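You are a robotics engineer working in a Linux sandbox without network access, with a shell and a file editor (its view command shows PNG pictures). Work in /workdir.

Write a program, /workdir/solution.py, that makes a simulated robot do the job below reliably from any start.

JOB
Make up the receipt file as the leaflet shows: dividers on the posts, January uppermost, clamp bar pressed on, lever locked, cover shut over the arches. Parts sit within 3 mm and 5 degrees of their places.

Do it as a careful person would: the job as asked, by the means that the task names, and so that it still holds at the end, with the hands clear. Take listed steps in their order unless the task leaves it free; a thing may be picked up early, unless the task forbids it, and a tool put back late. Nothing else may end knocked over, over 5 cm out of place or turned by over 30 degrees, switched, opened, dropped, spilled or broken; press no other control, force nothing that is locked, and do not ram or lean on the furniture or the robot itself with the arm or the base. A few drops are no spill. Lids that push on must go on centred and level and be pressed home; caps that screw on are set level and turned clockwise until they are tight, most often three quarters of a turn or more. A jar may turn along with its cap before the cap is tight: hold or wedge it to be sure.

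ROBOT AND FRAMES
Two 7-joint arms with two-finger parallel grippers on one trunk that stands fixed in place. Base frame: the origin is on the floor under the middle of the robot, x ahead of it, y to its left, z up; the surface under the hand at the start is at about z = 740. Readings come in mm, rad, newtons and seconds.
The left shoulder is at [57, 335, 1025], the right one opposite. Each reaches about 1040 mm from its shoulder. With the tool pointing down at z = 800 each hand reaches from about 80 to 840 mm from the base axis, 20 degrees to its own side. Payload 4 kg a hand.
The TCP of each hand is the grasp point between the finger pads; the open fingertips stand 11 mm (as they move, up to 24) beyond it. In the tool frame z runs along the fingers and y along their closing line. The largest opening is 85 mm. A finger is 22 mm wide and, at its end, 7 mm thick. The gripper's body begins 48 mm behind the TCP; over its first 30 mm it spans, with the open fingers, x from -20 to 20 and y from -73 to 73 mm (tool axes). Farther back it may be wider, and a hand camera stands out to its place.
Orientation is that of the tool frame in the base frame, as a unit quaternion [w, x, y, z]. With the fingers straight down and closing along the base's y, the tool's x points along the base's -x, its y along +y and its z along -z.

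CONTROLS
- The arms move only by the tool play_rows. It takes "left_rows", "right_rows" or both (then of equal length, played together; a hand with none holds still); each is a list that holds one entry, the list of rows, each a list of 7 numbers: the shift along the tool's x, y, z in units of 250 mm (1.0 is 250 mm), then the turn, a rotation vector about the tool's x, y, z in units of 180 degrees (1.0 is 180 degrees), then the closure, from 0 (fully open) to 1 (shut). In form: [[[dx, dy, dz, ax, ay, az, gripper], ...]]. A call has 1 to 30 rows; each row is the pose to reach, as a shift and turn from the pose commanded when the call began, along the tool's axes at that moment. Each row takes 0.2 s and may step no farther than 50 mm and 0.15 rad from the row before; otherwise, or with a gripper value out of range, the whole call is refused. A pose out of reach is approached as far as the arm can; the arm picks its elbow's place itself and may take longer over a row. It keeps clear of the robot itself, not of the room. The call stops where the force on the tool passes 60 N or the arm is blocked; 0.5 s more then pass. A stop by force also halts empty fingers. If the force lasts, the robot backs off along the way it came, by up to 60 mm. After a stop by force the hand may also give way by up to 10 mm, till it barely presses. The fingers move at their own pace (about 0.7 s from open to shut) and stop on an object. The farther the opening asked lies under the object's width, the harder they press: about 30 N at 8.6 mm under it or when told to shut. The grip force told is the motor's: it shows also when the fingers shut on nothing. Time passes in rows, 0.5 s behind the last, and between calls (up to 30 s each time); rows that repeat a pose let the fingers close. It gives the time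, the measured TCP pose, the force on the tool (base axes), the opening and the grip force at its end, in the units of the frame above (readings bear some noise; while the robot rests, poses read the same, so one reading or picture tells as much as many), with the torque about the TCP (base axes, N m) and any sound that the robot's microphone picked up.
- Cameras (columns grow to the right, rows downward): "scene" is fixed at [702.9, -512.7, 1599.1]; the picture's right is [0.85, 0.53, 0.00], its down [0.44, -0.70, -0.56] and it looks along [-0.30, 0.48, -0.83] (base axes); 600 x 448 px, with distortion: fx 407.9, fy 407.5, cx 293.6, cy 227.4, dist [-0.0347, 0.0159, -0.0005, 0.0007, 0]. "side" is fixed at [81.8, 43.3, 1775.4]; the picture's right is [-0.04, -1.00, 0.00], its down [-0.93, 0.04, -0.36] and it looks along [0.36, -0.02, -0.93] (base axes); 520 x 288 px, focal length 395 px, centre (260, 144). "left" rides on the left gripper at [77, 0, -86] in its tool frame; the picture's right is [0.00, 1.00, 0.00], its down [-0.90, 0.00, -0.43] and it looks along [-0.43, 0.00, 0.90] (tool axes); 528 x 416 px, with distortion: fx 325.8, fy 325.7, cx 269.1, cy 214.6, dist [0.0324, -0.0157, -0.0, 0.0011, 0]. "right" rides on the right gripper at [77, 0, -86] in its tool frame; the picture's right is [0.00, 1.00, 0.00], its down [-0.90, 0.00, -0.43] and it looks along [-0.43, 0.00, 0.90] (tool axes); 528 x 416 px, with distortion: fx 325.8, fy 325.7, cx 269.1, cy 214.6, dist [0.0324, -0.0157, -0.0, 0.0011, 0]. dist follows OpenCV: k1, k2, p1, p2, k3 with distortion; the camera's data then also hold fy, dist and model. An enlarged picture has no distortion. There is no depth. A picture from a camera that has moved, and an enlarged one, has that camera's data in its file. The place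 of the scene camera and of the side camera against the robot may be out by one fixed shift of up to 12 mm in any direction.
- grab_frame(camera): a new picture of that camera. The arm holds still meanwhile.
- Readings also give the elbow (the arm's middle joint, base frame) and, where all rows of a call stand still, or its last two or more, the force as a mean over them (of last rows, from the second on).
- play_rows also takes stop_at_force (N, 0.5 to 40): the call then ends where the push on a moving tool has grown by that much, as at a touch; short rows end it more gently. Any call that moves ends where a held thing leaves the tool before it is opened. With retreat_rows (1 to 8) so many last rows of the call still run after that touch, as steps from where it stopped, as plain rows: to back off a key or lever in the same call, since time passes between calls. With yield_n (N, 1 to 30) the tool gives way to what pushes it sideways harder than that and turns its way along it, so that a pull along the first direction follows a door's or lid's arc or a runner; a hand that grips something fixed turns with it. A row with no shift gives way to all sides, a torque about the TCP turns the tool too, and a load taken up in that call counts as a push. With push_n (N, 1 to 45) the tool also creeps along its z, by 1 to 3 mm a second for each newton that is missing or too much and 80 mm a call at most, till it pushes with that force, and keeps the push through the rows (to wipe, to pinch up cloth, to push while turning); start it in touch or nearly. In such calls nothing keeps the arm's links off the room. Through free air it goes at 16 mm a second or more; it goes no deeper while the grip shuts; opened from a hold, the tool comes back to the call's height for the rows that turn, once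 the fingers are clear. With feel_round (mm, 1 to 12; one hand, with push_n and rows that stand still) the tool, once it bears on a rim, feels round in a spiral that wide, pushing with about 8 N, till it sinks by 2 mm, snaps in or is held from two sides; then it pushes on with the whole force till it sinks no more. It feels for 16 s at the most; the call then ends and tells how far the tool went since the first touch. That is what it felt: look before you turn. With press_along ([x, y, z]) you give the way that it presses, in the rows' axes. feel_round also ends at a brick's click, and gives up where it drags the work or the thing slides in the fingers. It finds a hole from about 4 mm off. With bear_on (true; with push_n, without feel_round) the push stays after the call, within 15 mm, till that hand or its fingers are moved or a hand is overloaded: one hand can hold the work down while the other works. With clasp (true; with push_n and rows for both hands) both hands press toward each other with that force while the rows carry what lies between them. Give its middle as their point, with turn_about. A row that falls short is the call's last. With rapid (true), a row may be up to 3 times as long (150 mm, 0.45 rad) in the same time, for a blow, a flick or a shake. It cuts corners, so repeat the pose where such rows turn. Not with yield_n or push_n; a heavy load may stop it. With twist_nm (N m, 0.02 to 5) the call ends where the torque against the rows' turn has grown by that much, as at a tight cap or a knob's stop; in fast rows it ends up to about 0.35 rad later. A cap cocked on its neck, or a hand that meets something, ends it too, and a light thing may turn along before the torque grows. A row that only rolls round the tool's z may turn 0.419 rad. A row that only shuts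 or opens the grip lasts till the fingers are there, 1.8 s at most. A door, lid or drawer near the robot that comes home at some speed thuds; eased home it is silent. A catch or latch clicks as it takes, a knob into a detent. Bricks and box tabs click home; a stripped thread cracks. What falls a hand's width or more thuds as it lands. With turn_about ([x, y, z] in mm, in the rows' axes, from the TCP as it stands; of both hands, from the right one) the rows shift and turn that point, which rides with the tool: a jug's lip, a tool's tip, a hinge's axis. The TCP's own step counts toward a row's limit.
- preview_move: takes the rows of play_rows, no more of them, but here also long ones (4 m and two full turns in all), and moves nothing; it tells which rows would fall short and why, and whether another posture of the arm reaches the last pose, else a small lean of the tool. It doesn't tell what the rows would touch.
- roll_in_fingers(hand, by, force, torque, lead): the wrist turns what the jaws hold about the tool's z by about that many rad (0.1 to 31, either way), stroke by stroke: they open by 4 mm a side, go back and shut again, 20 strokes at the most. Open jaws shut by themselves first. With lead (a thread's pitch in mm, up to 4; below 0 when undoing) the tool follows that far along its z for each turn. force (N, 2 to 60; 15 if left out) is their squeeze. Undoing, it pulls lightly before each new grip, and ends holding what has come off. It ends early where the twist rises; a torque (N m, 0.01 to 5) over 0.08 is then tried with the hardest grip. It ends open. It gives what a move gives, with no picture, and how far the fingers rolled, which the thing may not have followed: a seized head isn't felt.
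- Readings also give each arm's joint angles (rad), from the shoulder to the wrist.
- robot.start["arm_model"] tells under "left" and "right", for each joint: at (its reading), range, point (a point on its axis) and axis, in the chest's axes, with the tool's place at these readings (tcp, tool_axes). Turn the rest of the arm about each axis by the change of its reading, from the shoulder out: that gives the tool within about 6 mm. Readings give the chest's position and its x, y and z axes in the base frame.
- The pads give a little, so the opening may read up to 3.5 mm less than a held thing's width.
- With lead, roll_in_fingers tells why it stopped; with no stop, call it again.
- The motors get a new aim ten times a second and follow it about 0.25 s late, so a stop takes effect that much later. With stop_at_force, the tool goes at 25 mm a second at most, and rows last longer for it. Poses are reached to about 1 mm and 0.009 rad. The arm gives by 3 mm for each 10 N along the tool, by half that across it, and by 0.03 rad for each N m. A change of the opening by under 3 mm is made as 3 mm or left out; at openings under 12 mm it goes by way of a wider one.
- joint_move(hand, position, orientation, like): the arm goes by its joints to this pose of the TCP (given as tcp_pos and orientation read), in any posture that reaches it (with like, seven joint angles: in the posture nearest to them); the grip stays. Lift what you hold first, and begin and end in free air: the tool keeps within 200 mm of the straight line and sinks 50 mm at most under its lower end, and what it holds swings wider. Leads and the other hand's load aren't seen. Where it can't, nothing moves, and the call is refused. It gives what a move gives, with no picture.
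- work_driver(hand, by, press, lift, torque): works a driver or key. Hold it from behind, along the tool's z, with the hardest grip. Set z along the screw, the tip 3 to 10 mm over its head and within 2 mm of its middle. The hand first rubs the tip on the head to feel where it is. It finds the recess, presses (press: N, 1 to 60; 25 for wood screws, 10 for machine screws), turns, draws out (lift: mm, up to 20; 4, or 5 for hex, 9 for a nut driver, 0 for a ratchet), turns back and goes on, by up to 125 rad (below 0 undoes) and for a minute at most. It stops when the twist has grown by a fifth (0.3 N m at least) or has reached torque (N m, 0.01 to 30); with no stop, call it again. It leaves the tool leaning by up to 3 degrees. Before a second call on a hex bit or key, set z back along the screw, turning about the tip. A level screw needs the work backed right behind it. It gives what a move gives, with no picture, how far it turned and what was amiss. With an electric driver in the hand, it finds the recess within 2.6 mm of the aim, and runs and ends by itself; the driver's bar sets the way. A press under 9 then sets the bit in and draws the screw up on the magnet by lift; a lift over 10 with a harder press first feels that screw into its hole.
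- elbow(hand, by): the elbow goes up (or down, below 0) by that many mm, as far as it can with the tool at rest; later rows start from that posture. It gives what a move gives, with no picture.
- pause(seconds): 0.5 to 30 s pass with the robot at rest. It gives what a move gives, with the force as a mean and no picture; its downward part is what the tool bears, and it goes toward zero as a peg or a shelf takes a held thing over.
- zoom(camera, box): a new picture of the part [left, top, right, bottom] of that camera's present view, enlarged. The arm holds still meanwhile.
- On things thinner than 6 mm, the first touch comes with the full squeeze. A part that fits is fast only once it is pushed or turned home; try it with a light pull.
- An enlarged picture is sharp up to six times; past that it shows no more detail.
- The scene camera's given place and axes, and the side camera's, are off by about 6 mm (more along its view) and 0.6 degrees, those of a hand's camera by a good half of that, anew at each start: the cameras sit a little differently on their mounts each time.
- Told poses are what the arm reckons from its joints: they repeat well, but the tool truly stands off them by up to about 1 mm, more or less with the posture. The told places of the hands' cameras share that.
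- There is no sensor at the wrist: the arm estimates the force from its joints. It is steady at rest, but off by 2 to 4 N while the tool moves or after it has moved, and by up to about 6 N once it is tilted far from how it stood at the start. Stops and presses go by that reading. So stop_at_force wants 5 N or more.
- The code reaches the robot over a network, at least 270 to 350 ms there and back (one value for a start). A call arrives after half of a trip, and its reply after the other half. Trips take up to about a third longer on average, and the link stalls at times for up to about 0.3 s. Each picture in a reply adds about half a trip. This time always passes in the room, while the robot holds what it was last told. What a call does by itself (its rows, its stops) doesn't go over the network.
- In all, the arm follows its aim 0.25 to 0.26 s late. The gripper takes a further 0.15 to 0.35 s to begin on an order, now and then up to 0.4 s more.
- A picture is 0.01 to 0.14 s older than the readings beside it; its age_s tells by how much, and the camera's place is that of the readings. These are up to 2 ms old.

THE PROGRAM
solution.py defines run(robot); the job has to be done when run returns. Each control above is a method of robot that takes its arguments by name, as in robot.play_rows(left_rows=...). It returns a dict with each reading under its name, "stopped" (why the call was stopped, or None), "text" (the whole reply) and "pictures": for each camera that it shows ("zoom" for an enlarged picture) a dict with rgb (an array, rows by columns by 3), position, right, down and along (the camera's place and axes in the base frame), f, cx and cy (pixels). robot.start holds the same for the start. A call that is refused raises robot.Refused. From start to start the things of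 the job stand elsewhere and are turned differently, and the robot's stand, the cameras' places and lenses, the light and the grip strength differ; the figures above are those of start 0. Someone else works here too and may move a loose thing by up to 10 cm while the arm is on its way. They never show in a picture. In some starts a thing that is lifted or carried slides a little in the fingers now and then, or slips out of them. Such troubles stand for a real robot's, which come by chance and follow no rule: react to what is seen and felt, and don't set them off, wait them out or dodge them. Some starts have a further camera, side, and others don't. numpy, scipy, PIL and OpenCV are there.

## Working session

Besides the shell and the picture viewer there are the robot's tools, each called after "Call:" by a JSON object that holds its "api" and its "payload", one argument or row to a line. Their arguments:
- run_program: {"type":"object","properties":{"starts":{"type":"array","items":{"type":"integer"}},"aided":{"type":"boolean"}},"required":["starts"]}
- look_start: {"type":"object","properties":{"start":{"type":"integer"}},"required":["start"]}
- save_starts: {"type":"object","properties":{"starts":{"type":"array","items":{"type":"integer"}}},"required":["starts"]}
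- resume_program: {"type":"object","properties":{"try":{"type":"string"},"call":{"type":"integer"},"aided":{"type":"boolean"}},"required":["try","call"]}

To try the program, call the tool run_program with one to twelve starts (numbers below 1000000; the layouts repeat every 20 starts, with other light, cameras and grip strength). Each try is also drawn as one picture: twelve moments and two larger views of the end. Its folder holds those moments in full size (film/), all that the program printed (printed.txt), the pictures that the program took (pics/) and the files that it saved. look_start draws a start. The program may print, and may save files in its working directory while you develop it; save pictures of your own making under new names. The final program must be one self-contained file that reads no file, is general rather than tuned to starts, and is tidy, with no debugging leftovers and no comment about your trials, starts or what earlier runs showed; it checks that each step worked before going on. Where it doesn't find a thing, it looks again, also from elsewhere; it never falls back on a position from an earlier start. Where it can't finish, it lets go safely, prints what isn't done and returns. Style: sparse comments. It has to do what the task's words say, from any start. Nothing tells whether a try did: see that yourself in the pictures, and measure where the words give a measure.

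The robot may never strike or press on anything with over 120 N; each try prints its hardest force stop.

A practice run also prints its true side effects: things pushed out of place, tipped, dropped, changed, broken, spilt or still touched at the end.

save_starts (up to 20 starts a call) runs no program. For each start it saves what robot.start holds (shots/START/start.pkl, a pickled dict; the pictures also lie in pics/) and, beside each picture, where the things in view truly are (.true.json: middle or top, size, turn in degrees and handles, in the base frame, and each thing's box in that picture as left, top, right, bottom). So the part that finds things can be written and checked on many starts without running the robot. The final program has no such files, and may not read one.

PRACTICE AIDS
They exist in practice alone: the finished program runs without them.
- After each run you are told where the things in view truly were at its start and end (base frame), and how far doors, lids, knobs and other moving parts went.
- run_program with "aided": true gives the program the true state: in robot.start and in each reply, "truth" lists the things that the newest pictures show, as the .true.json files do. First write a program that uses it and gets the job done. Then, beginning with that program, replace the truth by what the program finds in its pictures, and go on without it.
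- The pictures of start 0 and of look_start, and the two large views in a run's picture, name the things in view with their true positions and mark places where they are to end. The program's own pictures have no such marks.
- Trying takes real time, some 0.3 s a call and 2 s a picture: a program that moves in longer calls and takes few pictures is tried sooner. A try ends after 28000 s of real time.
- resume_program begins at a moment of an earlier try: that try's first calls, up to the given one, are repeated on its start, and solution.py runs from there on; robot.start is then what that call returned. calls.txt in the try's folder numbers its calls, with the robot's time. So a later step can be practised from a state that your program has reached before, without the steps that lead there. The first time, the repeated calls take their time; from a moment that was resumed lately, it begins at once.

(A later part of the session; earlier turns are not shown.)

```bash
cd /workdir; cat src/a_base.py
```

```text
"""Make up the receipt file: dividers on the posts, clamp bar, lever, cover.

Lengths are in mm. The file's frame has its origin between the posts on the inside of the back board,
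x across the file (away from the robot), y toward the front board and z up.
"""
from functools import partial

import cv2
import numpy as np
from scipy.ndimage import gaussian_filter1d
from scipy.optimize import least_squares, minimize
from scipy.spatial.transform import Rotation

X, Y, Z = np.eye(3)
CAMERA_AT, CAMERA_TILT = np.array([77.0, 0.0, -86.0]), 25.5
FULL_OPENING, FINGERTIP = 85.0, 23.5
PAD_FLANK = np.array([11.0, 46.5, -9.5])

FILE_Z = 750.0
FILE_HALF, FILE_ENDS, HINGES = 92.4, (-226.2, 408.2), (56.0, 127.0)
BOARD = (-102.0, 268.0, -248.0, 432.0)
FINGER_HOLE = np.array([-57.8, 90.7, 0.0])
POST_X, POST_TOP, PLATE, RACK_TOP = 40.0, 48.6, 2.0, 146.0
SHEET_HALF, SHEET_MARGIN, SHEET_LENGTH, SHEET_THICKNESS = 74.0, 11.0, 210.0, 1.2
BAR_PLATE, BAR_BLOCK = np.array([59.0, 7.5, 3.0]), np.array([14.0, 6.0, 16.0])

# June first, so that January lies uppermost; hues in degrees
DIVIDERS = {"purple": 268, "blue": 214, "green": 122, "pink": 338, "orange": 23, "yellow": 48}

LEFT_POSTURE = (-0.33, 0.7, -1.2, 1.8, 0.6, 0.9, 0.4)
RIGHT_POSTURE = (-0.15, 1.0, -1.1, 1.6, 0.5, 0.7, 0.8)


class Failed(Exception):
    pass


class Lost(Failed):
    pass


# ---------------------------------------------------------------- geometry

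def unit(v):
    v = np.asarray(v, float)
    return v / np.linalg.norm(v, axis=-1, keepdims=True)


def turn(axis, degrees):
    return Rotation.from_rotvec(unit(axis) * np.radians(degrees)).as_matrix()


def rotvec(R):
    return Rotation.from_matrix(R).as_rotvec()


class Pose:
    def __init__(self, p=(0, 0, 0), R=np.eye(3)):
        self.p, self.R = np.array(p, float), np.array(R, float)

    def __matmul__(self, other):
        if isinstance(other, Pose):
            return Pose(self @ other.p, self.R @ other.R)
        return np.asarray(other, float) @ self.R.T + self.p

    def __add__(self, shift):
        return Pose(self.p + shift, self.R)

    def inv(self):
        return Pose(-self.R.T @ self.p, self.R.T)

    def ahead(self, distance):
        return self + distance * self.R[:, 2]

    def yaw(self):
        return np.degrees(np.arctan2(self.R[1, 0], self.R[0, 0]))


def tool_axes(along, camera_side):
    z = unit(along)
    x = unit(camera_side - z * (z @ camera_side))
    return np.column_stack([x, np.cross(z, x), z])


def view_pose(eye, along, camera_side):
    """The tool pose that puts the hand's camera at eye, looking along the given direction."""
    R = tool_axes(along, np.asarray(camera_side, float)) @ turn(Y, CAMERA_TILT)
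    return Pose(eye - R @ CAMERA_AT, R)


OVER_POSTS = view_pose([-20, -10, 400], -Z, -Y)
OVER_RACK = view_pose([186, 150, 380], [0, 0.35, -1], Y)
LEFT_ASIDE = view_pose([20, 380, 420], -Z, -Y)
DIVIDER_GRIP = Pose([0, -202, 6], tool_axes(turn(X, -20) @ Y, Z))
BAR_GRIP = Pose([0, 0, 9.3], tool_axes(turn(X, 35) @ -Z, -Y)).ahead(-FINGERTIP)


# ---------------------------------------------------------------- arms

class Kinematics:
    def __init__(self, start, side):
        model = start["arm_model"][side]
        chest = Pose(start["chest position"], np.transpose(start["chest axes"]))
        self.zero, self.limits = np.array(model["at"]), np.array(model["range"])
        self.points, self.axes = chest @ model["point"], unit(model["axis"]) @ chest.R.T
        self.tool = chest @ Pose(model["tcp"], Rotation.from_matrix(np.transpose(model["tool_axes"])).as_matrix())

    def forward(self, q):
        link, points, axes = Pose(), [], []
        turns = Rotation.from_rotvec(self.axes * (q - self.zero)[:, None]).as_matrix()
        for point, axis, R in zip(self.points, self.axes, turns):
            points.append(link @ point)
            axes.append(link.R @ axis)
            link = link @ Pose(point - R @ point, R)
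        return link @ self.tool, np.array(points), np.array(axes)

    def solve(self, goal, seed):
        """Joint angles for a pose, near the seed and away from the joints' ends."""
        seed = np.array(seed, float)
        low, high = self.limits.T
        q = seed.copy()
        for step in range(45):
            tool, points, axes = self.forward(q)
            error = np.r_[(goal.p - tool.p) / 300, rotvec(goal.R @ tool.R.T)]
            J = np.r_[np.cross(axes, tool.p - points).T / 300, axes.T]
            inverse = J.T @ np.linalg.inv(J @ J.T + 1e-3 * np.eye(6))
            change = inverse @ error
            if step < 30:
                wish = 0.3 * (np.exp((low - q) / 0.3) - np.exp((q - high) / 0.3)) + 0.05 * (seed - q)
                change += (np.eye(7) - inverse @ J) @ wish
            q = np.clip(q + change / max(1, np.abs(change).max() / 0.4), low + 0.03, high - 0.03)
        return q


class Hand:
    """One arm with its gripper and camera; `aim` is the commanded pose and `pose` the measured one."""

    def __init__(self, robot, side):
        self.robot, self.side = robot, side
        self.kinematics = Kinematics(robot.start, side)
        self.mount_error, self.white = np.zeros(6), np.ones(3, np.float32)
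        self.read(robot.start)
        self.aim, self.opening = self.pose, FULL_OPENING

    def read(self, reply):
        w, x, y, z = reply[self.side + "_orientation"]
        self.pose = Pose(reply[self.side + "_tcp_pos"], Rotation.from_quat([x, y, z, w]).as_matrix())
        self.force = np.array(reply[self.side + "_force"])
        self.width = reply[self.side + "_width"]
        self.joints = np.array(reply[self.side + "_joint angles"])
        self.reply = reply

    def play(self, poses, **options):
        """Runs through the poses, one a row; tells whether the call was stopped."""
        for first in range(0, len(poses), 30):
            part = poses[first:first + 30]
            steps = [self.aim.inv() @ pose for pose in part]
            closure = 1 - self.opening / FULL_OPENING
            rows = [[*map(float, s.p / 250), *map(float, rotvec(s.R) / np.pi), closure] for s in steps]
            self.read(self.robot.play_rows(**{self.side + "_rows": [rows]}, **options))
            self.aim = part[-1]
            off = self.aim.inv() @ self.pose
            fell_short = np.linalg.norm(off.p) > 4 + 0.5 * np.linalg.norm(self.force) or np.linalg.norm(rotvec(off.R)) > 0.06
            if self.reply["stopped"] or fell_short:
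                self.aim = self.pose
                return True
        return False

    def move(self, *goals, step=40.0, step_turn=0.13, **options):
        poses, last = [], self.aim
        for goal in goals:
            swing = rotvec(last.R.T @ goal.R)
            n = int(max(np.linalg.norm(goal.p - last.p) / step, np.linalg.norm(swing) / step_turn)) + 1
            poses += [Pose(last.p + (goal.p - last.p) * k, last.R @ Rotation.from_rotvec(swing * k).as_matrix())
                      for k in np.arange(1, n + 1) / n]
            last = goal
        return self.play(poses + [last], **options)

    def travel(self, *goals, **options):
        """A move through free air. A half turn goes with the camera forward, which keeps the wrist within its range."""
        way = [self.aim]
        for goal in goals:
            if np.linalg.norm(rotvec(way[-1].R.T @ goal.R)) > 2.2:
                way.append(Pose((way[-1].p + goal.p) / 2, tool_axes(way[-1].R[:, 2] + goal.R[:, 2], X)))
            way.append(goal)
        if self.move(*way[1:], **options):
            raise Failed(f"the {self.side} arm did not get through ({self.reply['stopped'] or 'out of reach'})")

    def press(self, force, **options):
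        self.play([self.aim] * 3, push_n=force, press_along=(-Z @ self.aim.R).tolist(), **options)

    def lift_off(self):
        """Ends a press, which leaves the commanded pose deeper than the tool."""
        self.move(self.aim + 40 * Z, step=20)
        self.aim = self.pose

    def settle(self, goal, points=((0, 0, 0),), within=0.8, tries=4):
        """Corrects the pose until the given points of the tool's frame are measured at their goal."""
        for _ in range(tries):
            if np.linalg.norm(self.pose @ points - goal @ points, axis=1).max() < within:
                break
            self.aim = self.pose
            self.move(goal, step=15)

    def jump(self, goal, posture):
        x, y, z, w = Rotation.from_matrix(goal.R).as_quat().tolist()
        like = self.kinematics.solve(goal, posture).tolist()
        self.read(self.robot.joint_move(hand=self.side, position=goal.p.tolist(), orientation=[w, x, y, z], like=like))
        self.aim = self.pose if self.reply["stopped"] else goal

    def grip(self, opening):
        self.opening = float(opening)
        self.play([self.aim] * 3)

    def look(self):
        return View(self.robot.grab_frame(camera=self.side)["pictures"][self.side], self)

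    def zoom(self, view, point, times):
        """An enlarged picture around a point; the hand stands as it did for the given view."""
        size = np.array(view.rgb.shape[1::-1])
        half = size / times / 2
        middle = np.clip(view.project(point), half, size - half)
        box = np.r_[middle - half, middle + half].round().astype(int).tolist()
        return View(self.robot.zoom(camera=self.side, box=box)["pictures"]["zoom"], self)

    def close_up(self, point, times):
        return self.zoom(self.look(), point, times)


# ---------------------------------------------------------------- pictures

class View:
    """A picture from a hand's camera, with the camera's place corrected by the hand's mount error."""

    def __init__(self, picture, hand):
        self.rgb, self.hand = np.asarray(picture["rgb"], np.float32), hand
        self.told = Pose(picture["position"], np.column_stack([picture[k] for k in ("right", "down", "along")]))
        self.focal = np.array([picture["f"], picture.get("fy", picture["f"])])
        self.centre = np.array([picture["cx"], picture["cy"]])
        self.distortion = np.array(picture.get("dist", np.zeros(5)), float)

    @property
    def tool(self):
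        return self.told @ Pose(CAMERA_AT, turn(Y, -CAMERA_TILT) @ turn(Z, 90)).inv()

    @property
    def camera(self):
        error = self.hand.mount_error
        return self.told @ Pose(error[:3], Rotation.from_rotvec(np.radians(error[3:])).as_matrix())

    def project(self, points):
        local = self.camera.inv() @ points
        depth = np.maximum(local[..., 2], 1e-3)
        x, y = np.clip(local[..., 0] / depth, -1.2, 1.2), np.clip(local[..., 1] / depth, -1.2, 1.2)
        k1, k2, p1, p2, k3 = self.distortion
        r2 = x * x + y * y
        radial = 1 + r2 * (k1 + r2 * (k2 + r2 * k3))
        u = x * radial + 2 * p1 * x * y + p2 * (r2 + 2 * x * x)
        v = y * radial + 2 * p2 * x * y + p1 * (r2 + 2 * y * y)
        return np.stack([u, v], -1) * self.focal + self.centre

    def sample(self, points):
        """Colours seen at the points; NaN outside the picture."""
        at = (self.project(points) - 0.5).astype(np.float32).reshape(len(points), -1, 2)
        colours = cv2.remap(self.rgb, at[..., 0], at[..., 1], cv2.INTER_LINEAR, borderValue=(np.nan,) * 3)
        return colours.reshape(np.shape(points)) / self.hand.white

    def sight(self, points):
        """Directions toward the points in the camera's own axes, which no later correction changes."""
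        return unit(self.camera.inv() @ points)

    def behind_fingers(self, points):
        x, y, z = np.moveaxis(self.sight(points), -1, 0)
        return (y > 0.16 * z) & (np.abs(x) > 0.32 * z)

    def hit(self, sights, plane):
        """Where lines of sight meet the plane z = 0 of a frame, in that frame."""
        camera = plane.inv() @ self.camera
        rays = sights @ camera.R.T
        return camera.p - rays * (camera.p[2] / rays[..., 2:])

    def pixel(self, point):
        return np.linalg.norm(point - self.camera.p) / self.focal[0]


def chroma(colours):
    return colours / (colours.sum(-1, keepdims=True) + 10)


def warmth(colours):
    c = chroma(colours)
    return c[..., 0] - c[..., 2]


def grid(frame, xs, ys):
    return frame @ np.stack(np.broadcast_arrays(xs[None, :], ys[:, None], 0.0), -1)


def profiles(view, frame, points, normal, reach):
    """Colours along the normal through each point of a frame's plane, in steps of half a pixel."""
    step = view.pixel(frame @ points.mean(0)) / 2
    t = np.arange(-reach - 9 * step, reach + 9 * step, step)
    sideways = np.linspace(-1.5, 1.5, 5)[:, None] * np.cross(Z, normal)
    return t, view.sample(frame @ (points[:, None, None] + t[:, None, None] * normal + sideways)).mean(2)


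def peaks(t, strength, choice=None):
    """Index and refined place of the highest value in each row, away from the row's ends."""
    strength = np.nan_to_num(strength)
    rows = np.arange(len(strength))
    k = np.nan_to_num(strength if choice is None else choice)[:, 8:-8].argmax(1) + 8
    before, at, after = (strength[rows, k + d] for d in (-1, 0, 1))
    shift = np.clip(0.5 * (before - after) / np.minimum(before - 2 * at + after, -1e-9), -1.5, 1.5)
    return rows, k, t[k] + shift * (t[1] - t[0])


class Edge:
    """Points seen on a straight edge that lies at a known offset along a normal in some frame."""

    def __init__(self, view, frame, points, normal, found, good):
        self.view, self.normal, self.offset = view, normal, points[0] @ normal
        self.sights = view.sight(frame @ (points + found[:, None] * normal))[good]

    def misses(self, frame):
        return self.view.hit(self.sights, frame) @ self.normal - self.offset


def line(a, b, spacing):
    a, b = np.array([*a, 0.0]), np.array([*b, 0.0])
    return np.linspace(a, b, int(np.linalg.norm(b - a) / spacing) + 1)


def moved(frame, change):
    return Pose(frame.p + change[:3], turn(Z, change[3]) @ frame.R)
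```

```bash
cd /workdir; cat src/c_job.py
```

```text
# ---------------------------------------------------------------- the job

NUDGE = 1.7
class Job:
    def __init__(self, robot):
        self.robot = robot
        self.left, self.right = Hand(robot, "left"), Hand(robot, "right")
        self.file = self.rack = self.rack_view = None

    def survey(self):
        left, right = hands = self.left, self.right
        views = [View(self.robot.start["pictures"][hand.side], hand) for hand in hands]
        for view in views:
            balance_white(view)
        for x, y in ((420, 100), (480, -100), (380, 0)):
            rough = spot_file(views)
            if rough is not None:
                right.jump(rough @ view_pose([40, -170, 420], -Z, Y), RIGHT_POSTURE)
                views.append(right.look())
                left.jump(rough @ view_pose([20, 240, 420], -Z, -Y), LEFT_POSTURE)
                views.append(left.look())
                left.travel(rough @ OVER_POSTS)
                views.append(left.look())
                right.travel(rough @ OVER_RACK)
                views.append(right.look())
                self.file = self.rack = calibrate(rough, views, hands)
                self.rack_view = views[-1]
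                if self.file is not None:
                    return
            left.jump(view_pose([x, y + 220, 1220], -Z, -Y), LEFT_POSTURE)
            right.jump(view_pose([x, y - 220, 1220], -Z, Y), RIGHT_POSTURE)
            views = [hand.look() for hand in hands]
        raise Failed("the file was not found")

    def watch_posts(self):
        """A picture from above the posts, which also keeps track of the file, for it lies loose."""
        view = self.left.look()
        self.file = follow_file(view, self.file) or self.file
        return view

    def carry(self, *goals, **options):
        """Moves the right hand with a thing in it; tells whether it met something."""
        hand = self.right
        try:
            hand.travel(*goals, **options)
            stop = None
        except Failed as failure:
            stop = failure
            hand.grip(0)
        if hand.width < 0.6:
            raise Lost("it slipped out of the fingers")
        if stop and "stop_at_force" not in options:
            raise stop
        return stop is not None

    def align(self, goal, hold):
        """Brings the holes of the held thing to their goal."""
        self.carry(goal @ hold.inv(), step=15)
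        self.right.settle(goal @ hold.inv(), hold @ [POST_X * X, -POST_X * X])

    def height(self, hold):
        return (self.file.inv() @ self.right.pose @ hold).p[2]

    # ------------------------------------------------------------ dividers

    def file_divider(self, name, level):
        for _ in range(4):
            try:
                hold = self.draw_divider(name)
                if hold is not None:
                    return self.thread_divider(name, level, hold)
            except Lost:
                self.right.opening = 12
                self.right.travel(self.right.aim + 80 * Z)
            self.rack_view = None
        raise Failed("it could not be taken from the rack")

    def draw_divider(self, name):
        """Draws a divider from the rack by its tab corner and gives its pose in the tool's frame."""
        hand = self.right
        divider = self.rack_view and find_divider(self.rack_view, self.rack, name)
        if divider is None:
            hand.opening = FULL_OPENING
            hand.travel(self.lifted(hand, 220), self.rack @ OVER_RACK)
            self.rack_view = hand.look()
            divider = find_divider(self.rack_view, self.rack, name)
            if divider is None:
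                return None
        hand.opening = 12
        lookout = (Pose(divider.p, self.rack.R) @ DIVIDER_GRIP).ahead(-45) + 40 * Z
        hand.travel(self.lifted(hand, lookout.p[2] - FILE_Z), lookout)
        divider = find_divider(hand.close_up(divider @ (-100 * Y), 1.8), self.rack, name)
        if divider is None:
            return None
        grip = divider @ DIVIDER_GRIP
        hand.travel(grip.ahead(-45))
        hand.settle(grip.ahead(-45))
        hand.move(grip, step=12, stop_at_force=6)
        if np.linalg.norm(hand.pose.p - grip.p) < 5:
            hand.grip(0)
        if not 0.6 < hand.width < 2.2:
            hand.grip(12)
            hand.travel(hand.aim.ahead(-45))
            return None
        hold = hand.pose.inv() @ divider @ Pose([-0.5, -SHEET_MARGIN, -SHEET_HALF], turn(Y, -90))
        self.carry(grip + 40 * Z, step=15)
        clear = self.rack @ Pose([(self.rack.inv() @ grip.p)[0], -229, 207], DIVIDER_GRIP.R)
        stage = self.slanted(-35, POST_TOP + 12) @ hold.inv()
        self.carry(grip + self.rack.R @ [0, -100, 60], clear, stage + 30 * Z, stage)
        return hold

    def slanted(self, y, z, yaw=0):
        """A divider's pose with its tab end raised, so that the hand clears the table."""
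        return self.file @ Pose([0, y, z], turn(Z, yaw) @ turn(X, -15))

    def lifted(self, hand, height):
        return hand.aim + max(0, FILE_Z + height - hand.aim.p[2]) * Z

    def see_sheet(self, view, name, expected):
        rough = spot_sheet(view, expected, name) if view else expected
        return rough and fit_sheet(self.left.zoom(self.posts_view, rough @ (-20 * Y), 3), rough, name)

    def thread_divider(self, name, level, hold):
        hand = self.right
        for attempt in range(4):
            if attempt:
                self.carry(self.slanted(0, POST_TOP + 12) @ hold.inv(), self.slanted(-35 - 6 * attempt, POST_TOP + 12) @ hold.inv(), step=10)
            view = self.posts_view = self.watch_posts()
            sheet = self.see_sheet(view, name, hand.pose @ hold)
            for _ in range(3):
                if sheet is None:
                    break
                hold = hand.pose.inv() @ sheet
                self.align(self.slanted(-0.4, POST_TOP + 5), hold)
                sheet = self.see_sheet(None, name, hand.pose @ hold)
                if sheet and np.abs((self.file.inv() @ sheet @ (POST_X * X))[:2] - [POST_X, -0.4]).max() < 1.1:
                    break
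            if sheet is None:
                continue
            hold = hand.pose.inv() @ sheet
            # the slight turn makes up for the drag of the finger that lays it down
            bottom = self.slanted(0, 8.5 + level, 1.3) @ hold.inv()
            if self.carry(self.slanted(-0.4, POST_TOP - 6) @ hold.inv(), self.slanted(0, 25) @ hold.inv(), bottom, step=5, stop_at_force=5) and 20 < self.height(hold) < POST_TOP - 12:
                self.carry(bottom, step=5, stop_at_force=7)
            if self.height(hold) < 24:
                break
        else:
            raise Failed("its holes did not find the posts")
        self.lay_down(level)
        self.square_divider(name, level)

    def square_divider(self, name, level):
        """The holes have play: where the divider lies askew, the side of the fingers pushes it straight."""
        hand = self.right
        for _ in range(3):
            view = self.posts_view = self.watch_posts()
            sheet = self.see_sheet(None, name, self.file + (PLATE + SHEET_THICKNESS * (level + 1)) * Z)
            if sheet is None or np.linalg.norm((self.file.inv() @ sheet).p[:2]) > 4:
                raise Failed("it is not seen lying on the posts")
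            off, y, _ = self.file.inv() @ sheet @ [0, SHEET_MARGIN - SHEET_LENGTH / 2, 0]
            if abs(off) < NUDGE:
                return

            side = np.sign(off)
            # on the near side the arm reaches down only with the tool leaning
            axes = turn(Y, 22 if side < 0 else -3) @ tool_axes(-Z, X)

            def finger(gap, z):
                return self.file @ Pose([side * (SHEET_HALF + gap), y - 20, z] - axes @ [-11 * side, 0, FINGERTIP], axes)

            low = max(SHEET_THICKNESS * level - 0.5, 1)
            hand.opening = 0
            hand.travel(self.lifted(hand, 80), finger(9, 60), finger(9, low + 6))
            hand.settle(finger(9, low + 6))
            hand.move(finger(9, low), step=3, stop_at_force=5)
            hand.move(finger(0, low), step=2, stop_at_force=5)
            hand.travel(finger(6, low + 1), finger(6, 60), finger(6, 60) + self.file.R @ [0, -130, 30], step=20)

    def lay_down(self, level):
        """The fingers open and the lower one, tipped into a ramp, lets the divider's tab end down onto the pile."""
        hand, pile = self.right, SHEET_THICKNESS * level
        inward = turn(Z, 20) @ Y

        def ramp(overlap, height, pitch=45):
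            axes = tool_axes(turn(np.cross(Z, inward), pitch) @ inward, turn(Z, 20) @ X)
            tip = [SHEET_HALF + 6.5, SHEET_MARGIN - SHEET_LENGTH, height] + overlap * inward
            return self.file @ Pose(tip - axes @ [0, hand.opening / 2, FINGERTIP - 1], axes)

        hand.grip(14)
        hand.travel(ramp(18, pile + 25, 32), step=8, step_turn=0.06)
        hand.opening = 32
        low = max(pile + 2.5, 6.5)
        hand.travel(ramp(12, pile + 7.5), ramp(6.5, pile + 6.5), ramp(0.5, low), ramp(-14, low), step=3, step_turn=0.05)
        hand.travel(hand.aim.ahead(-40))

    # ------------------------------------------------------------ clamp bar

    def mount_bar(self):
        for _ in range(4):
            try:
                bar = self.stage_bar(self.find_bar())
                if bar is not None and self.press_bar(bar):
                    return
            except Lost:
                pass
            self.right.grip(42)
            self.right.travel(self.right.aim.ahead(-40))
        raise Failed("it could not be brought onto the posts")

    def find_bar(self):
        hand = self.right
        self.left.travel(self.file @ LEFT_ASIDE)
        hand.opening = FULL_OPENING
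        hand.travel(self.lifted(hand, 200))
        for eye in ([140, -70, 400], [110, 130, 400], [40, -200, 400], [220, -180, 400], [20, 20, 400]):
            hand.travel(self.file @ view_pose(eye, -Z, Y))
            for place in spot_bar(hand.look(), self.file):
                across = place.R[:, 1] * -np.sign(place.R[:, 1] @ [1, 0.5, 0])
                views = []
                for offset in (270 * Z + 140 * across, 290 * Z - 30 * across):
                    hand.travel(view_pose(place.p + offset, -offset, Y))
                    views.append(hand.close_up(place.p, 2.4))
                bar = fit_bar(views, place)
                if bar is not None:
                    return bar
        raise Failed("it was not found")

    def stage_bar(self, bar):
        """Lays the bar flat on the dividers, however it lay, and gives its pose there."""
        hand = self.right
        level = turn(Z, bar.yaw() % 180)
        normal = level.T @ bar.R[:, 2]
        roll = np.degrees(np.arctan2(-normal[1], normal[2]))
        on_its_side = abs(roll) > 70
        if on_its_side:
            roll = np.copysign(96, roll)
        bar = Pose(bar @ (9.5 * Z) + 1.5 * Z, level @ turn(X, roll)).ahead(-9.5)
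        lean = np.clip(roll, -18, 18)
        askew = roll - lean
        tip = bar @ ((5.5 + 11 * abs(np.sin(np.radians(askew)))) * Z)
        grip = Pose(tip, level @ turn(X, lean) @ tool_axes(-Z, -Y)).ahead(-FINGERTIP)
        hand.opening = 42
        hand.travel(Pose([*grip.p[:2], FILE_Z + 170], grip.R), grip.ahead(-45))
        if not self.take_bar(grip, 8 * on_its_side):
            return None
        hold = hand.pose.inv() @ bar
        rest = askew - np.clip(askew, -40, 40)
        place = self.file @ Pose([0, -100, 8.5], turn(Z, 180 * (askew > 10)))
        down = place @ Pose(BAR_PLATE[1] * abs(np.sin(np.radians(rest))) * Z, turn(X, rest)) @ hold.inv()
        self.carry(hand.aim + 25 * Z, step=12)
        self.carry(self.lifted(hand, 170), Pose([*down.p[:2], FILE_Z + 170], down.R), down + 8 * Z)
        self.carry(down + -5 * Z, step=2, stop_at_force=5)
        hand.grip(42)
        hand.travel(hand.aim.ahead(-30), self.lifted(hand, 120), (self.file @ Pose([0, -100, 8.5]) @ BAR_GRIP).ahead(-110))
        self.left.travel(self.file @ OVER_POSTS)
        view = self.posts_view = self.watch_posts()
        return fit_plate(self.left.zoom(view, place.p, 4), Pose(place.p, self.file.R))

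    def take_bar(self, grip, deeper=0):
        """Closes on the ends of the block, at most so much deeper than planned where the fingertips find room."""
        hand = self.right
        hand.travel(grip.ahead(-25))
        hand.settle(grip.ahead(-25))
        if hand.move(grip.ahead(deeper), step=5, stop_at_force=6):
            if (grip.inv() @ hand.pose).p[2] < -6:
                return False
            hand.move(hand.aim.ahead(-1.5))
        hand.grip(0)
        return abs(hand.width - 2 * BAR_BLOCK[0]) < 3.5

    def press_bar(self, bar):
        hand = self.right
        bar = Pose([*bar.p[:2], FILE_Z + 8.5], bar.R)
        if not self.take_bar(bar @ BAR_GRIP):
            return False
        hold = hand.pose.inv() @ bar

        def at(y, z):
            return self.file @ Pose([0, y, z])

        for attempt in range(4):
            self.carry(hand.aim + (POST_TOP + 8 - self.height(hold)) * Z, at(-22 - 5 * attempt, POST_TOP + 5) @ hold.inv(), step=20)
            bar = fit_plate(self.left.zoom(self.watch_posts(), at(-22, POST_TOP).p, 4), hand.pose @ hold)
            if bar is None:
                continue
            hold = hand.pose.inv() @ bar
            self.align(at(0, POST_TOP + 3), hold)
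            self.carry(at(0, 9) @ hold.inv(), step=3, stop_at_force=10)
            if self.height(hold) < POST_TOP - 10:
                break
        else:
            raise Failed("its holes did not find the posts")
        for force in (28, 38):
            hand.press(force)
            if "heard" in hand.reply["text"]:
                break
        hand.grip(40)
        hand.lift_off()
        hand.travel(hand.aim.ahead(-60))
        bar = fit_plate(self.left.zoom(self.posts_view, self.file.p, 4), at(0, 8))
        if bar is None or np.linalg.norm((self.file.inv() @ bar).p[:2]) > 3:
            raise Failed("it is not seen lying on the posts")
        return True

    # ------------------------------------------------------------ lever and cover

    def hold_file_down(self):
        hand = self.right
        if hand.opening == 0:
            return
        hand.opening = 0
        touch = self.file @ Pose([0, -100, 8], tool_axes(turn(X, 20) @ -Z, -Y)).ahead(-FINGERTIP)
        hand.travel(Pose([*touch.p[:2], max(hand.aim.p[2], touch.p[2] + 40)], touch.R), touch + 9 * Z)
        hand.move(touch + -6 * Z, step=3, stop_at_force=6)
        hand.press(20, bear_on=True)

    def lock_lever(self):
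        hand = self.left
        axes, corner, pivot = turn(Y, -10) @ tool_axes(-Z, X), np.array([-11, 0, FINGERTIP]), np.array([19, 8, 16])

        def finger(angle):
            return self.file @ Pose(pivot + turn(Y, angle) @ [-94, 0, 2] - axes @ corner, axes)

        for _ in range(3):
            self.watch_posts()
            self.hold_file_down()
            hand.grip(0)
            hand.travel(finger(78) + 100 * Z, finger(78) + 30 * Z, finger(76))
            jammed = hand.play([finger(angle) for angle in np.linspace(76, 6, 29)] + [finger(6)], stop_at_force=25)
            # past its dead point the lever snaps down by itself, and the finger then finds it lying flat
            felt = not jammed and hand.move(finger(-7), step=2, stop_at_force=8)
            x, _, z = self.file.inv() @ hand.pose @ corner - pivot
            angle = np.degrees(np.arctan2(z - 2, -x))
            hand.travel(hand.aim + 30 * Z, self.lifted(hand, 200))
            hand.opening = FULL_OPENING
            hand.travel(self.file @ OVER_POSTS)
            if felt and -3 < angle < 4:
                return
        raise Failed("it did not snap down")

    def shut_cover(self):
        for _ in range(3):
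            self.raise_front_board()
            if self.fold_cover():
                break
            self.left.travel(self.file @ OVER_POSTS)
        else:
            raise Failed("the front board did not stay up")
        for depth in (3, 6, 9):
            self.press_cover(depth)
            self.left.travel(self.file @ OVER_POSTS)
            if cover_is_shut(self.left.look(), self.file):
                return
            self.left.travel(self.file @ LEFT_ASIDE)
        raise Failed("it did not catch on the arches")

    def raise_front_board(self):
        """One fingertip presses on the board's free edge and takes it up by friction."""
        hand, tip = self.left, np.array([0, -FULL_OPENING / 2, 11])
        self.watch_posts()
        self.hold_file_down()

        def finger(y, z, tilt=4):
            axes = turn(X, -tilt) @ tool_axes(-Z, X)
            return self.file @ Pose([0, y, z] - axes @ tip, axes)

        beside = FILE_ENDS[1] + 5
        hand.travel(finger(beside, 200), finger(beside, 5))
        hand.move(finger(beside, -7), step=2, stop_at_force=5)
        z = (self.file.inv() @ hand.pose @ tip)[2]
        hand.move(finger(beside - 14, z), step=2, stop_at_force=8)
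        radius = (self.file.inv() @ hand.pose @ tip)[1] - HINGES[1] - 5
        hand.move(finger(HINGES[1] + radius, z))
        hand.play([finger(HINGES[1] + radius * np.cos(np.radians(angle)), z + radius * np.sin(np.radians(angle)),
                          np.interp(angle, [0, 40], [4, 10])) for angle in np.r_[2:20:2, 20:99.1:79 / 30, 99]])
        hand.travel(hand.aim + 15 * Z, hand.aim + self.file.R @ [0, 40, 30], self.file @ Pose([0, 330, 340], self.file.R.T @ hand.aim.R))

    def fold_cover(self):
        """Pinches the upright board and steers the spine upright first, so that the board comes down over the arches."""
        hand = self.right

        def jaws(spine, board, tilt, side=0):
            axes = turn(X, tilt) @ tool_axes(-Z, X)
            return self.file @ Pose(free_edge(spine, board) - axes @ [0, side, FINGERTIP - 15], axes)

        hand.lift_off()
        hand.opening = 44
        hand.travel(Pose(self.file @ [0, -100, 330], hand.aim.R), jaws(0, 99, 9).ahead(-30))
        hand.move(jaws(0, 99, 9), step=10, stop_at_force=6)
        hand.grip(0)
        if not 1 < hand.width < 5:
            hand.grip(44)
            hand.travel(hand.aim.ahead(-40), Pose(self.file @ [0, -100, 330], hand.aim.R))
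            return False
        if hand.play([jaws(90 * min(1, 1.2 * k), 99 + 66 * k, 9 + 66 * k) for k in np.r_[np.linspace(0, 1, 29)[1:], 1]]):
            raise Failed("it stuck on its way")
        hand.opening = 16
        hand.move(jaws(90, 165, 75, 7), step=4)
        hand.play([jaws(90, board, 75, 7) for board in np.r_[np.linspace(165, 186, 15)[1:], 186]], stop_at_force=6)
        hand.travel(hand.aim + self.file.R @ (-25 * Y), step=5)
        return True

    def press_cover(self, depth):
        hand = self.right
        spot = free_edge(90, 191) + turn(X, 191) @ [0, -30, -1]
        touch = self.file @ Pose(spot, turn(X, 11) @ tool_axes(-Z, X)).ahead(-FINGERTIP)
        hand.opening = 0
        hand.travel(self.lifted(hand, 130), touch.ahead(-70), touch.ahead(-40))
        hand.move(touch.ahead(depth), step=3, stop_at_force=15)
        hand.travel(touch.ahead(-100), touch.ahead(-100) + self.file.R @ [0, -120, 120])

    def let_go(self):
        """Sets down whatever is held and lifts both hands clear."""
        for hand in (self.right, self.left):
            try:
                if hand.opening == 0 and hand.width > 0.6:
                    hand.move(hand.aim + min(0, FILE_Z + 15 - hand.aim.p[2]) * Z, step=5, stop_at_force=6)
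                    hand.grip(hand.width + 14)
                    hand.move(hand.aim.ahead(-50), step=12, stop_at_force=10)
                hand.move(self.lifted(hand, 250), step=12, stop_at_force=10)
            except self.robot.Refused:
                continue


def free_edge(spine, board):
    """The middle of the front board's free edge in the file's frame, with spine and board raised by these angles."""
    first, second = HINGES
    return [0, first, -1] + turn(X, spine) @ ((second - first) * Y) + turn(X, board) @ ((FILE_ENDS[1] - second) * Y)


def run(robot):
    job = Job(robot)
    steps = [("find the file", job.survey)]
    steps += [(f"put the {name} divider on the posts", partial(job.file_divider, name, level)) for level, name in enumerate(DIVIDERS)]
    steps += [("press the clamp bar on", job.mount_bar), ("lock the lever", job.lock_lever), ("shut the cover", job.shut_cover)]
    for number, (task, step) in enumerate(steps):
        try:
            step()
        except (Failed, robot.Refused) as trouble:
            job.let_go()
            print(f"Could not {task}: {trouble}. Not done:", "; ".join(task for task, _ in steps[number:]))
            return
    print("The file is made up and shut.")
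```

```bash
cd /workdir; cat src/b_see.py
```

```text
def spot_file(views):
    """Rough place of the file: the best match of its outline on the wooden board in a plan view."""
    cell = 4.0
    xs, ys = np.arange(120, 880, cell), np.arange(-640, 640, cell)
    seen = np.array([warmth(view.sample(grid(Pose([0, 0, FILE_Z]), xs, ys))) for view in views])
    wood = np.nan_to_num(np.clip((seen - 0.09) / 0.06, -1, 1)).sum(0) / np.maximum(np.isfinite(seen).sum(0), 1)
    best = (-np.inf, None)
    us, vs = np.arange(-170, 340, cell), np.arange(-300, 490, cell)
    for yaw in np.arange(-10, 10.1, 2):
        x, y, _ = np.moveaxis(grid(Pose(R=turn(Z, -yaw)), us, vs), -1, 0)

        def within(x0, x1, y0, y1, margin=0):
            return (x > x0 - margin) & (x < x1 + margin) & (y > y0 - margin) & (y < y1 + margin)

        pattern = 2.0 * within(*BOARD) - within(*BOARD, margin=25)
        pattern[within(-FILE_HALF, FILE_HALF, *FILE_ENDS)] = -1
        pattern[within(110, 400, -20, 500)] = 0
        score = cv2.matchTemplate(wood.astype(np.float32), pattern.astype(np.float32), cv2.TM_CCORR) / np.abs(pattern).sum()
        row, column = np.unravel_index(score.argmax(), score.shape)
        if score[row, column] > best[0]:
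            best = score[row, column], Pose([xs[column] - us[0], ys[row] - vs[0], FILE_Z], turn(Z, yaw))
    return best[1] if best[0] > 0.3 else None


def file_edges(view, frame, reach):
    """The cover's outline against the wood, where the view has the cover's side of it."""
    (y0, y1), half = FILE_ENDS, FILE_HALF
    edges = []
    for points, normal in ((line((-half, y0 + 8), (-half, y1 - 8), 5), -X), (line((half, y0 + 8), (half, y1 - 8), 5), X),
                           (line((8 - half, y0), (half - 8, y0), 4), -Y), (line((8 - half, y1), (half - 8, y1), 4), Y)):
        points = points[np.isfinite(view.sample(frame @ points)[:, 0])]
        if len(points) < 6 or (frame.inv() @ view.camera.p - points[0]) @ normal > 0:
            continue
        t, colours = profiles(view, frame, points, normal, reach)
        warm = warmth(colours)
        rows, k, found = peaks(t, gaussian_filter1d(warm, 2, axis=1, order=1))
        inner, outer = warm[rows, k - 7], warm[rows, k + 7]
        good = (outer - inner > 0.12) & (outer - inner < 0.42) & (np.abs(inner + 0.05) < 0.13) & (colours[rows, k - 7].sum(1) > 90)
        if good.sum() >= 6:
            edges.append(Edge(view, frame, points, normal, found, good))
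    return edges


class FingerHole:
    """The hole in the spine, through which the wood shows."""

    def __init__(self, view, frame):
        steps = np.arange(-24, 24.1, 0.5)
        points = grid(frame + frame.R @ FINGER_HOLE, steps, steps)
        warm = np.nan_to_num(warmth(view.sample(points)))
        wood = np.clip((warm - np.median(warm) - 0.08) / 0.1, 0, 1)
        self.found = 250 < wood.sum() / 4 < 620
        self.view, self.sight = view, view.sight(np.tensordot(wood, points) / max(wood.sum(), 1))

    def misses(self, frame):
        return np.full(10, (self.view.hit(self.sight, frame) - FINGER_HOLE)[1])


def fit_frame(frame, edges, spread):
    """Shifts and turns a frame onto edges; spread is how far it may be out in x, y, z and yaw."""
    def misses(change):
        return np.concatenate([edge.misses(moved(frame, change)) for edge in edges] + [change / spread])

    return moved(frame, least_squares(misses, np.zeros(4), loss="cauchy", f_scale=0.4).x)


class Pad:
    """The grey flank of an open finger's pad, which the hand's camera always has in sight."""

    def __init__(self, view, side):
        self.view = view
        self.frame = view.tool @ Pose(PAD_FLANK * [1, side, 1], np.column_stack([side * Y, Z, side * X]))
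        cell = 0.25
        xs, ys = np.arange(-18, 18.1, cell), np.arange(-36, 36.1, cell)
        colours = np.nan_to_num(view.sample(grid(self.frame, xs, ys)))
        light = cv2.GaussianBlur(np.log(colours.sum(-1) + 20), (0, 0), 1.5)
        along, across = np.clip(np.gradient(light), -0.08, 0.08).astype(np.float32)
        sides, tip = np.zeros((2, 151, 23), np.float32)
        sides[:, 0], sides[:110, -1], tip[-1] = 1, -1, 1
        score = cv2.matchTemplate(across, sides, cv2.TM_CCORR) + cv2.matchTemplate(np.abs(along), 3 * tip, cv2.TM_CCORR)
        row, column = np.unravel_index(score.argmax(), score.shape)
        self.sight = view.sight(self.frame @ [xs[column + 11], ys[row + 75], 0])
        self.colour = colours[row + 15:row + 125, column + 5:column + 18].mean((0, 1))

    def misses(self):
        return self.view.hit(self.sight, self.frame)[:2]


def balance_white(view):
    grey = sum(Pad(view, side).colour for side in (-1, 1))
    view.hand.white = view.hand.white * grey / grey.mean()


def calibrate(frame, views, hands):
    """Fits the file's place together with the mount errors of the hands' cameras."""
    spread = np.tile([4, 4, 4, 0.35, 0.35, 0.35], len(hands))
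    pads = [Pad(view, side) for view in views for side in (-1, 1)]

    def place(values):
        for hand, error in zip(hands, values[3:].reshape(-1, 6)):
            hand.mount_error = error
        return moved(frame, np.insert(values[:3], 2, 0))

    def misses(values):
        trial = place(values)
        return np.concatenate([edge.misses(trial) * 3 / len(edge.sights) ** 0.5 for edge in edges]
                              + [pad.misses() for pad in pads] + [values[3:] / spread])

    for reach in (9.0, 4.0, 2.0):
        edges = [edge for view in views for edge in file_edges(view, frame, reach)]
        if len(edges) < 6:
            return None
        guess = np.r_[np.zeros(3), np.ravel([hand.mount_error for hand in hands])]
        frame = place(least_squares(misses, guess, loss="soft_l1", f_scale=0.5, x_scale="jac").x)
    return frame if np.median(np.abs(np.concatenate([edge.misses(frame) for edge in edges]))) < 0.6 else None


def follow_file(view, frame):
    """The file's place after a small shift, or None where it is not there."""
    for reach in (8.0, 2.5):
        edges, hole = file_edges(view, frame, reach), FingerHole(view, frame)
        if not hole.found or sum(abs(edge.normal[0]) * len(edge.sights) for edge in edges) < 30:
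            return None
        frame = fit_frame(frame, edges + [hole], np.array([50, 50, 0.01, 20]))
    return frame if np.median(np.abs(np.concatenate([edge.misses(frame) for edge in edges]))) < 0.6 else None


def hue_match(colours, name, least):
    """True where a colour has the hue of the named divider and at least the given saturation."""
    h, s, v = np.moveaxis(cv2.cvtColor(np.nan_to_num(colours).reshape(1, -1, 3).astype(np.float32) / 255, cv2.COLOR_RGB2HSV)[0], -1, 0)
    off = np.abs((h[:, None] - np.array(list(DIVIDERS.values())) + 180) % 360 - 180)
    match = (off.argmin(1) == list(DIVIDERS).index(name)) & (off.min(1) < 28) & (s > least) & (v > 0.1)
    return match.reshape(colours.shape[:-1])


def sheet_colour(view, frame, name):
    inside = view.sample(grid(frame, np.linspace(-50, 50, 20), np.linspace(-45, -15, 8)))
    own = hue_match(inside, name, 0.25)
    return np.median(chroma(inside[own]), axis=0) if own.mean() > 0.5 else None


def spot_sheet(view, frame, name):
    """Rough pose of a held divider that may have slid in its own plane."""
    colour = sheet_colour(view, frame, name)
    if colour is None:
        return None
    best = (-np.inf, None)
    xs, ys = np.arange(-130.0, 131), np.arange(-110.0, 71)
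    x, y = np.meshgrid(xs[40:-40], ys[40:-40])
    inward = np.minimum(SHEET_HALF - np.abs(x), SHEET_MARGIN - y)
    pattern = (np.sign(inward) * (np.abs(inward) < 12)).astype(np.float32)
    for yaw in np.arange(-12, 12.1, 1.5):
        turned = frame @ Pose(R=turn(Z, yaw))
        unlike = np.nan_to_num(np.linalg.norm(chroma(view.sample(grid(turned, xs, ys))) - colour, axis=-1), nan=0.06)
        score = cv2.matchTemplate(np.clip((0.06 - unlike) / 0.02, -1, 1).astype(np.float32), pattern, cv2.TM_CCORR)
        row, column = np.unravel_index(score.argmax(), score.shape)
        if score[row, column] > best[0]:
            best = score[row, column], turned @ Pose([column - 40, row - 40, 0])
    return best[1]


def fit_sheet(view, frame, name):
    """The pose of a divider (origin between its holes, on its face) from its punched end."""
    colour = sheet_colour(view, frame, name)
    if colour is None:
        return None
    half, margin = SHEET_HALF, SHEET_MARGIN
    for reach in (6.0, 2.0):
        edges = []
        for points, normal in ((line((4 - half, margin), (half - 4, margin), 2.5), Y),
                               (line((-half, -50), (-half, margin - 4), 2.5), -X), (line((half, -50), (half, margin - 4), 2.5), X)):
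            t, colours = profiles(view, frame, points, normal, reach)
            unlike = np.linalg.norm(chroma(colours) - colour, axis=-1)
            rise = gaussian_filter1d(unlike, 2, axis=1, order=1)
            rows, k, found = peaks(t, rise, rise * (np.roll(unlike, 6, axis=1) < 0.05))
            good = (unlike[rows, k - 7] < 0.05) & (unlike[rows, k + 7] - unlike[rows, k - 7] > 0.05)
            if good.sum() < 6:
                return None
            edges.append(Edge(view, frame, points, normal, found, good))
        frame = fit_frame(frame, edges, np.array([50, 50, 10, 20]))
    return frame if all(np.median(np.abs(edge.misses(frame))) < 0.5 for edge in edges) else None


def find_divider(view, rack, name):
    """A divider that stands in the rack: a frame at the punched end of its top edge, y along that edge."""
    top = rack + RACK_TOP * Z
    cell, spacing = 0.4, 2.0
    xs, ys = np.arange(90, 280, cell), np.arange(-20, 500, spacing)
    colours = view.sample(grid(top, xs, ys))
    seen = np.isfinite(colours[..., 0])
    colours = gaussian_filter1d(np.nan_to_num(colours), 0.8, axis=0)
    tint = np.cos(np.radians(DIVIDERS[name] - np.array([0, 120, 240])))
    ridge = -gaussian_filter1d(colours @ tint, 0.9 / cell, axis=1, order=2, truncate=6) / np.median(colours[seen])
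    ridge = np.maximum(ridge, 0) * hue_match(colours, name, 0.06)
    evidence = ((ridge / (ridge + 0.008) - 0.22) * seen).astype(np.float32)
    pattern = np.r_[np.full(int(170 / spacing), 1.0), np.full(int(24 / spacing), -2.0)].astype(np.float32)[:, None]
    best = (-np.inf,)
    for slope in np.arange(-0.06, 0.061, 0.003):
        shear = np.array([[1, slope * spacing / cell, 0], [0, 1, 0]])
        straight = cv2.warpAffine(evidence, shear, evidence.shape[::-1], flags=cv2.WARP_INVERSE_MAP | cv2.INTER_LINEAR)
        score = cv2.matchTemplate(straight, pattern, cv2.TM_CCORR)
        row, column = np.unravel_index(score.argmax(), score.shape)
        if score[row, column] > best[0]:
            end = row + int(170 / spacing) - 0.5
            best = score[row, column], xs[column] + slope * end * spacing, ys[0] + end * spacing, slope
    score, x, y, slope = best
    find_divider.score = score
    return top @ Pose([x, y, 0], turn(Z, -np.degrees(slope))) if score > 12 else None


def fit_plate(view, bar):
    """The pose of the clamp bar (origin under its middle) from its ends, seen from above against the yellow divider."""
    length, width, thickness = BAR_PLATE
    frame = bar @ Pose(thickness * Z)
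    for reach in (7.0, 1.5):
        edges = []
        for end in (-1, 1):
            for points, normal in ((line((end * length, -5), (end * length, 5), 1), end * X),
                                   (line((end * 46, width), (end * 56, width), 1), Y), (line((end * 46, -width), (end * 56, -width), 1), -Y)):
                t, colours = profiles(view, frame, points, normal, reach)
                yellow = colours @ [0.5, 0.5, -1]
                rows, k, found = peaks(t, gaussian_filter1d(yellow, 2, axis=1, order=1))
                inner, outer = yellow[rows, k - 7], yellow[rows, k + 7]
                good = (outer - inner > 15) & (inner < 0.5 * outer)
                if good.sum() >= 4:
                    edges.append(Edge(view, frame, points, normal, found, good))
        if len(edges) < 4:
            return None
        frame = fit_frame(frame, edges, np.array([50, 50, 1, 20]))
    fit_plate.m = [float(np.median(edge.misses(frame)).round(2)) for edge in edges]
    if len(edges) < 6 or any(abs(np.median(edge.misses(frame))) > 1 for edge in edges):
        return None
    return frame @ Pose(-thickness * Z)


def bar_evidence(view, frame, xs, ys):
    """How much each cell of a plan looks like the clamp bar's black block, and how much like its metal plate."""
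    points = grid(frame, xs, ys)
    colours = view.sample(points)
    seen = np.isfinite(colours[..., 0]) & ~view.behind_fingers(points)
    colours = np.clip(np.nan_to_num(colours), 0, 255)
    ground = cv2.medianBlur(colours.astype(np.uint8), 2 * int(24 / (xs[1] - xs[0])) + 1).astype(np.float32)
    light = colours.sum(-1) / (ground.sum(-1) + 10)
    plain = np.clip((0.14 - warmth(colours)) / 0.07, 0, 1) * seen
    dark = np.clip((0.72 - light) / 0.2, 0, 1)
    unlike = np.linalg.norm(chroma(colours) - chroma(ground), axis=-1) / 0.05 + np.maximum(light - 1.05, 0) / 0.3
    return (plain * dark).astype(np.float32), (plain * (1 - dark) * np.minimum(unlike, 1)).astype(np.float32)


def spot_bar(view, frame):
    """Likely places of the clamp bar, the best first: a black block with plate beyond both its ends."""
    cell, frame = 1.5, frame + 12 * Z
    xs, ys = np.arange(-120, 400, cell), np.arange(-400, 400, cell)
    block, plate = bar_evidence(view, frame, xs, ys)
    steps, yaws, scores = np.arange(-42, 43) * cell, np.arange(0, 180, 7.5), []
    for yaw in yaws:
        u, v, _ = np.abs(np.moveaxis(grid(Pose(R=turn(Z, -yaw)), steps, steps), -1, 0))
        inside, around = (u < 13) & (v < 6), (u < 22) & (v < 16) & ((u > 17) | (v > 11))
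        ends = (u > 18) & (u < 56) & (v < 9)
        scores.append(cv2.filter2D(block, -1, inside / inside.sum() - 1.5 * around / around.sum())
                      + 0.6 * cv2.filter2D(plate, -1, ends / ends.sum()))
    x, y = np.meshgrid(xs, ys)
    eyelets = (np.abs(np.abs(x) - POST_X) < 14) & (np.abs(y - 165) < 35)
    score = np.max(scores, 0) - 0.5 * (eyelets | (x < -FILE_HALF) | (x > BOARD[1] + 10))
    places = []
    while len(places) < 3 and score.max() > 0.45:
        at = np.unravel_index(score.argmax(), score.shape)
        places.append(frame @ Pose([x[at], y[at], -9], turn(Z, yaws[np.argmax([s[at] for s in scores])])))
        places[-1].score = score[at]
        score[np.hypot(x - x[at], y - y[at]) < 40] = 0
    return places


def fit_bar(views, bar):
    """The clamp bar's full pose (origin under the middle of its plate) from its outline in several views."""
    cell, steps = 0.6, np.arange(-78, 78, 0.6)
    frame = Pose(bar @ [0, 0, 8])
    plans = [(view.camera.p - frame.p, *bar_evidence(view, frame, steps, steps)) for view in views]
    signs = np.array(np.meshgrid([-1, 1], [-1, 1], [0, 1])).reshape(3, -1).T
    plate = signs * BAR_PLATE
    block = np.where(signs == 0, BAR_PLATE[2], signs * BAR_BLOCK)

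    def outline(eye, corners):
        flat = (eye + (corners - eye) * eye[2] / (eye - corners)[:, 2:])[:, :2]
        hull = cv2.convexHull(((flat - steps[0]) / cell * 16).astype(np.int32))
        return cv2.fillConvexPoly(np.zeros((len(steps),) * 2, np.uint8), hull, 255, cv2.LINE_AA, 4).astype(np.float32) / 255

    def place(values):
        x, y, z, yaw, pitch, roll = values
        return Pose([x, y, z], turn(Z, yaw) @ turn(Y, pitch) @ turn(X, roll)) @ Pose([0, 0, -9.5])

    def mismatch(values):
        pose, total = place(values), 0
        corners = pose @ plate
        # only the plate's uppermost face shows grey: the others mirror what the bar lies on
        axis = 1 + np.abs(pose.R[2, 1:]).argmax()
        face = corners[(signs[:, axis] > 0) == (pose.R[2, axis] > 0)]
        for eye, dark, metal in plans:
            black = outline(eye, pose @ block)
            total += np.vdot(black, 0.5 - dark) + 0.5 * np.vdot(outline(eye, face) * (1 - black), 0.4 - metal)
        return total * cell ** 2 / len(plans)

    def descend(start, size, calls):
        simplex = np.vstack([start, start + size * np.diag([1, 1, 1.5, 1, 1.5, 3])])
        return minimize(mismatch, start, method="Nelder-Mead", options={"initial_simplex": simplex, "maxfev": calls})

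    tries = [descend(np.array([0, 0, 0, bar.yaw(), 0, roll]), 4, 220) for roll in (-90, -35, 0, 35, 90)]
    best = descend(min(tries, key=lambda result: result.fun).x, 2, 300)
    fit_bar.score = round(best.fun), [round(t.fun) for t in tries]
    return frame @ place(best.x) if best.fun < -70 else None


def cover_is_shut(view, frame):
    """A cover that has not caught stands high, and from above the posts it hides the wood beyond the file's end."""
    beyond = warmth(view.sample(grid(frame, np.linspace(-70, 70, 15), FILE_ENDS[0] - np.linspace(8, 16, 5))))
    dividers = warmth(view.sample(grid(frame, np.linspace(-70, 70, 15), np.linspace(-190, -30, 15))))
    cover_is_shut.m = np.mean(beyond > 0.12), np.mean(dividers < 0.12)
    return np.mean(beyond > 0.12) > 0.8 and np.mean(dividers < 0.12) > 0.95
```

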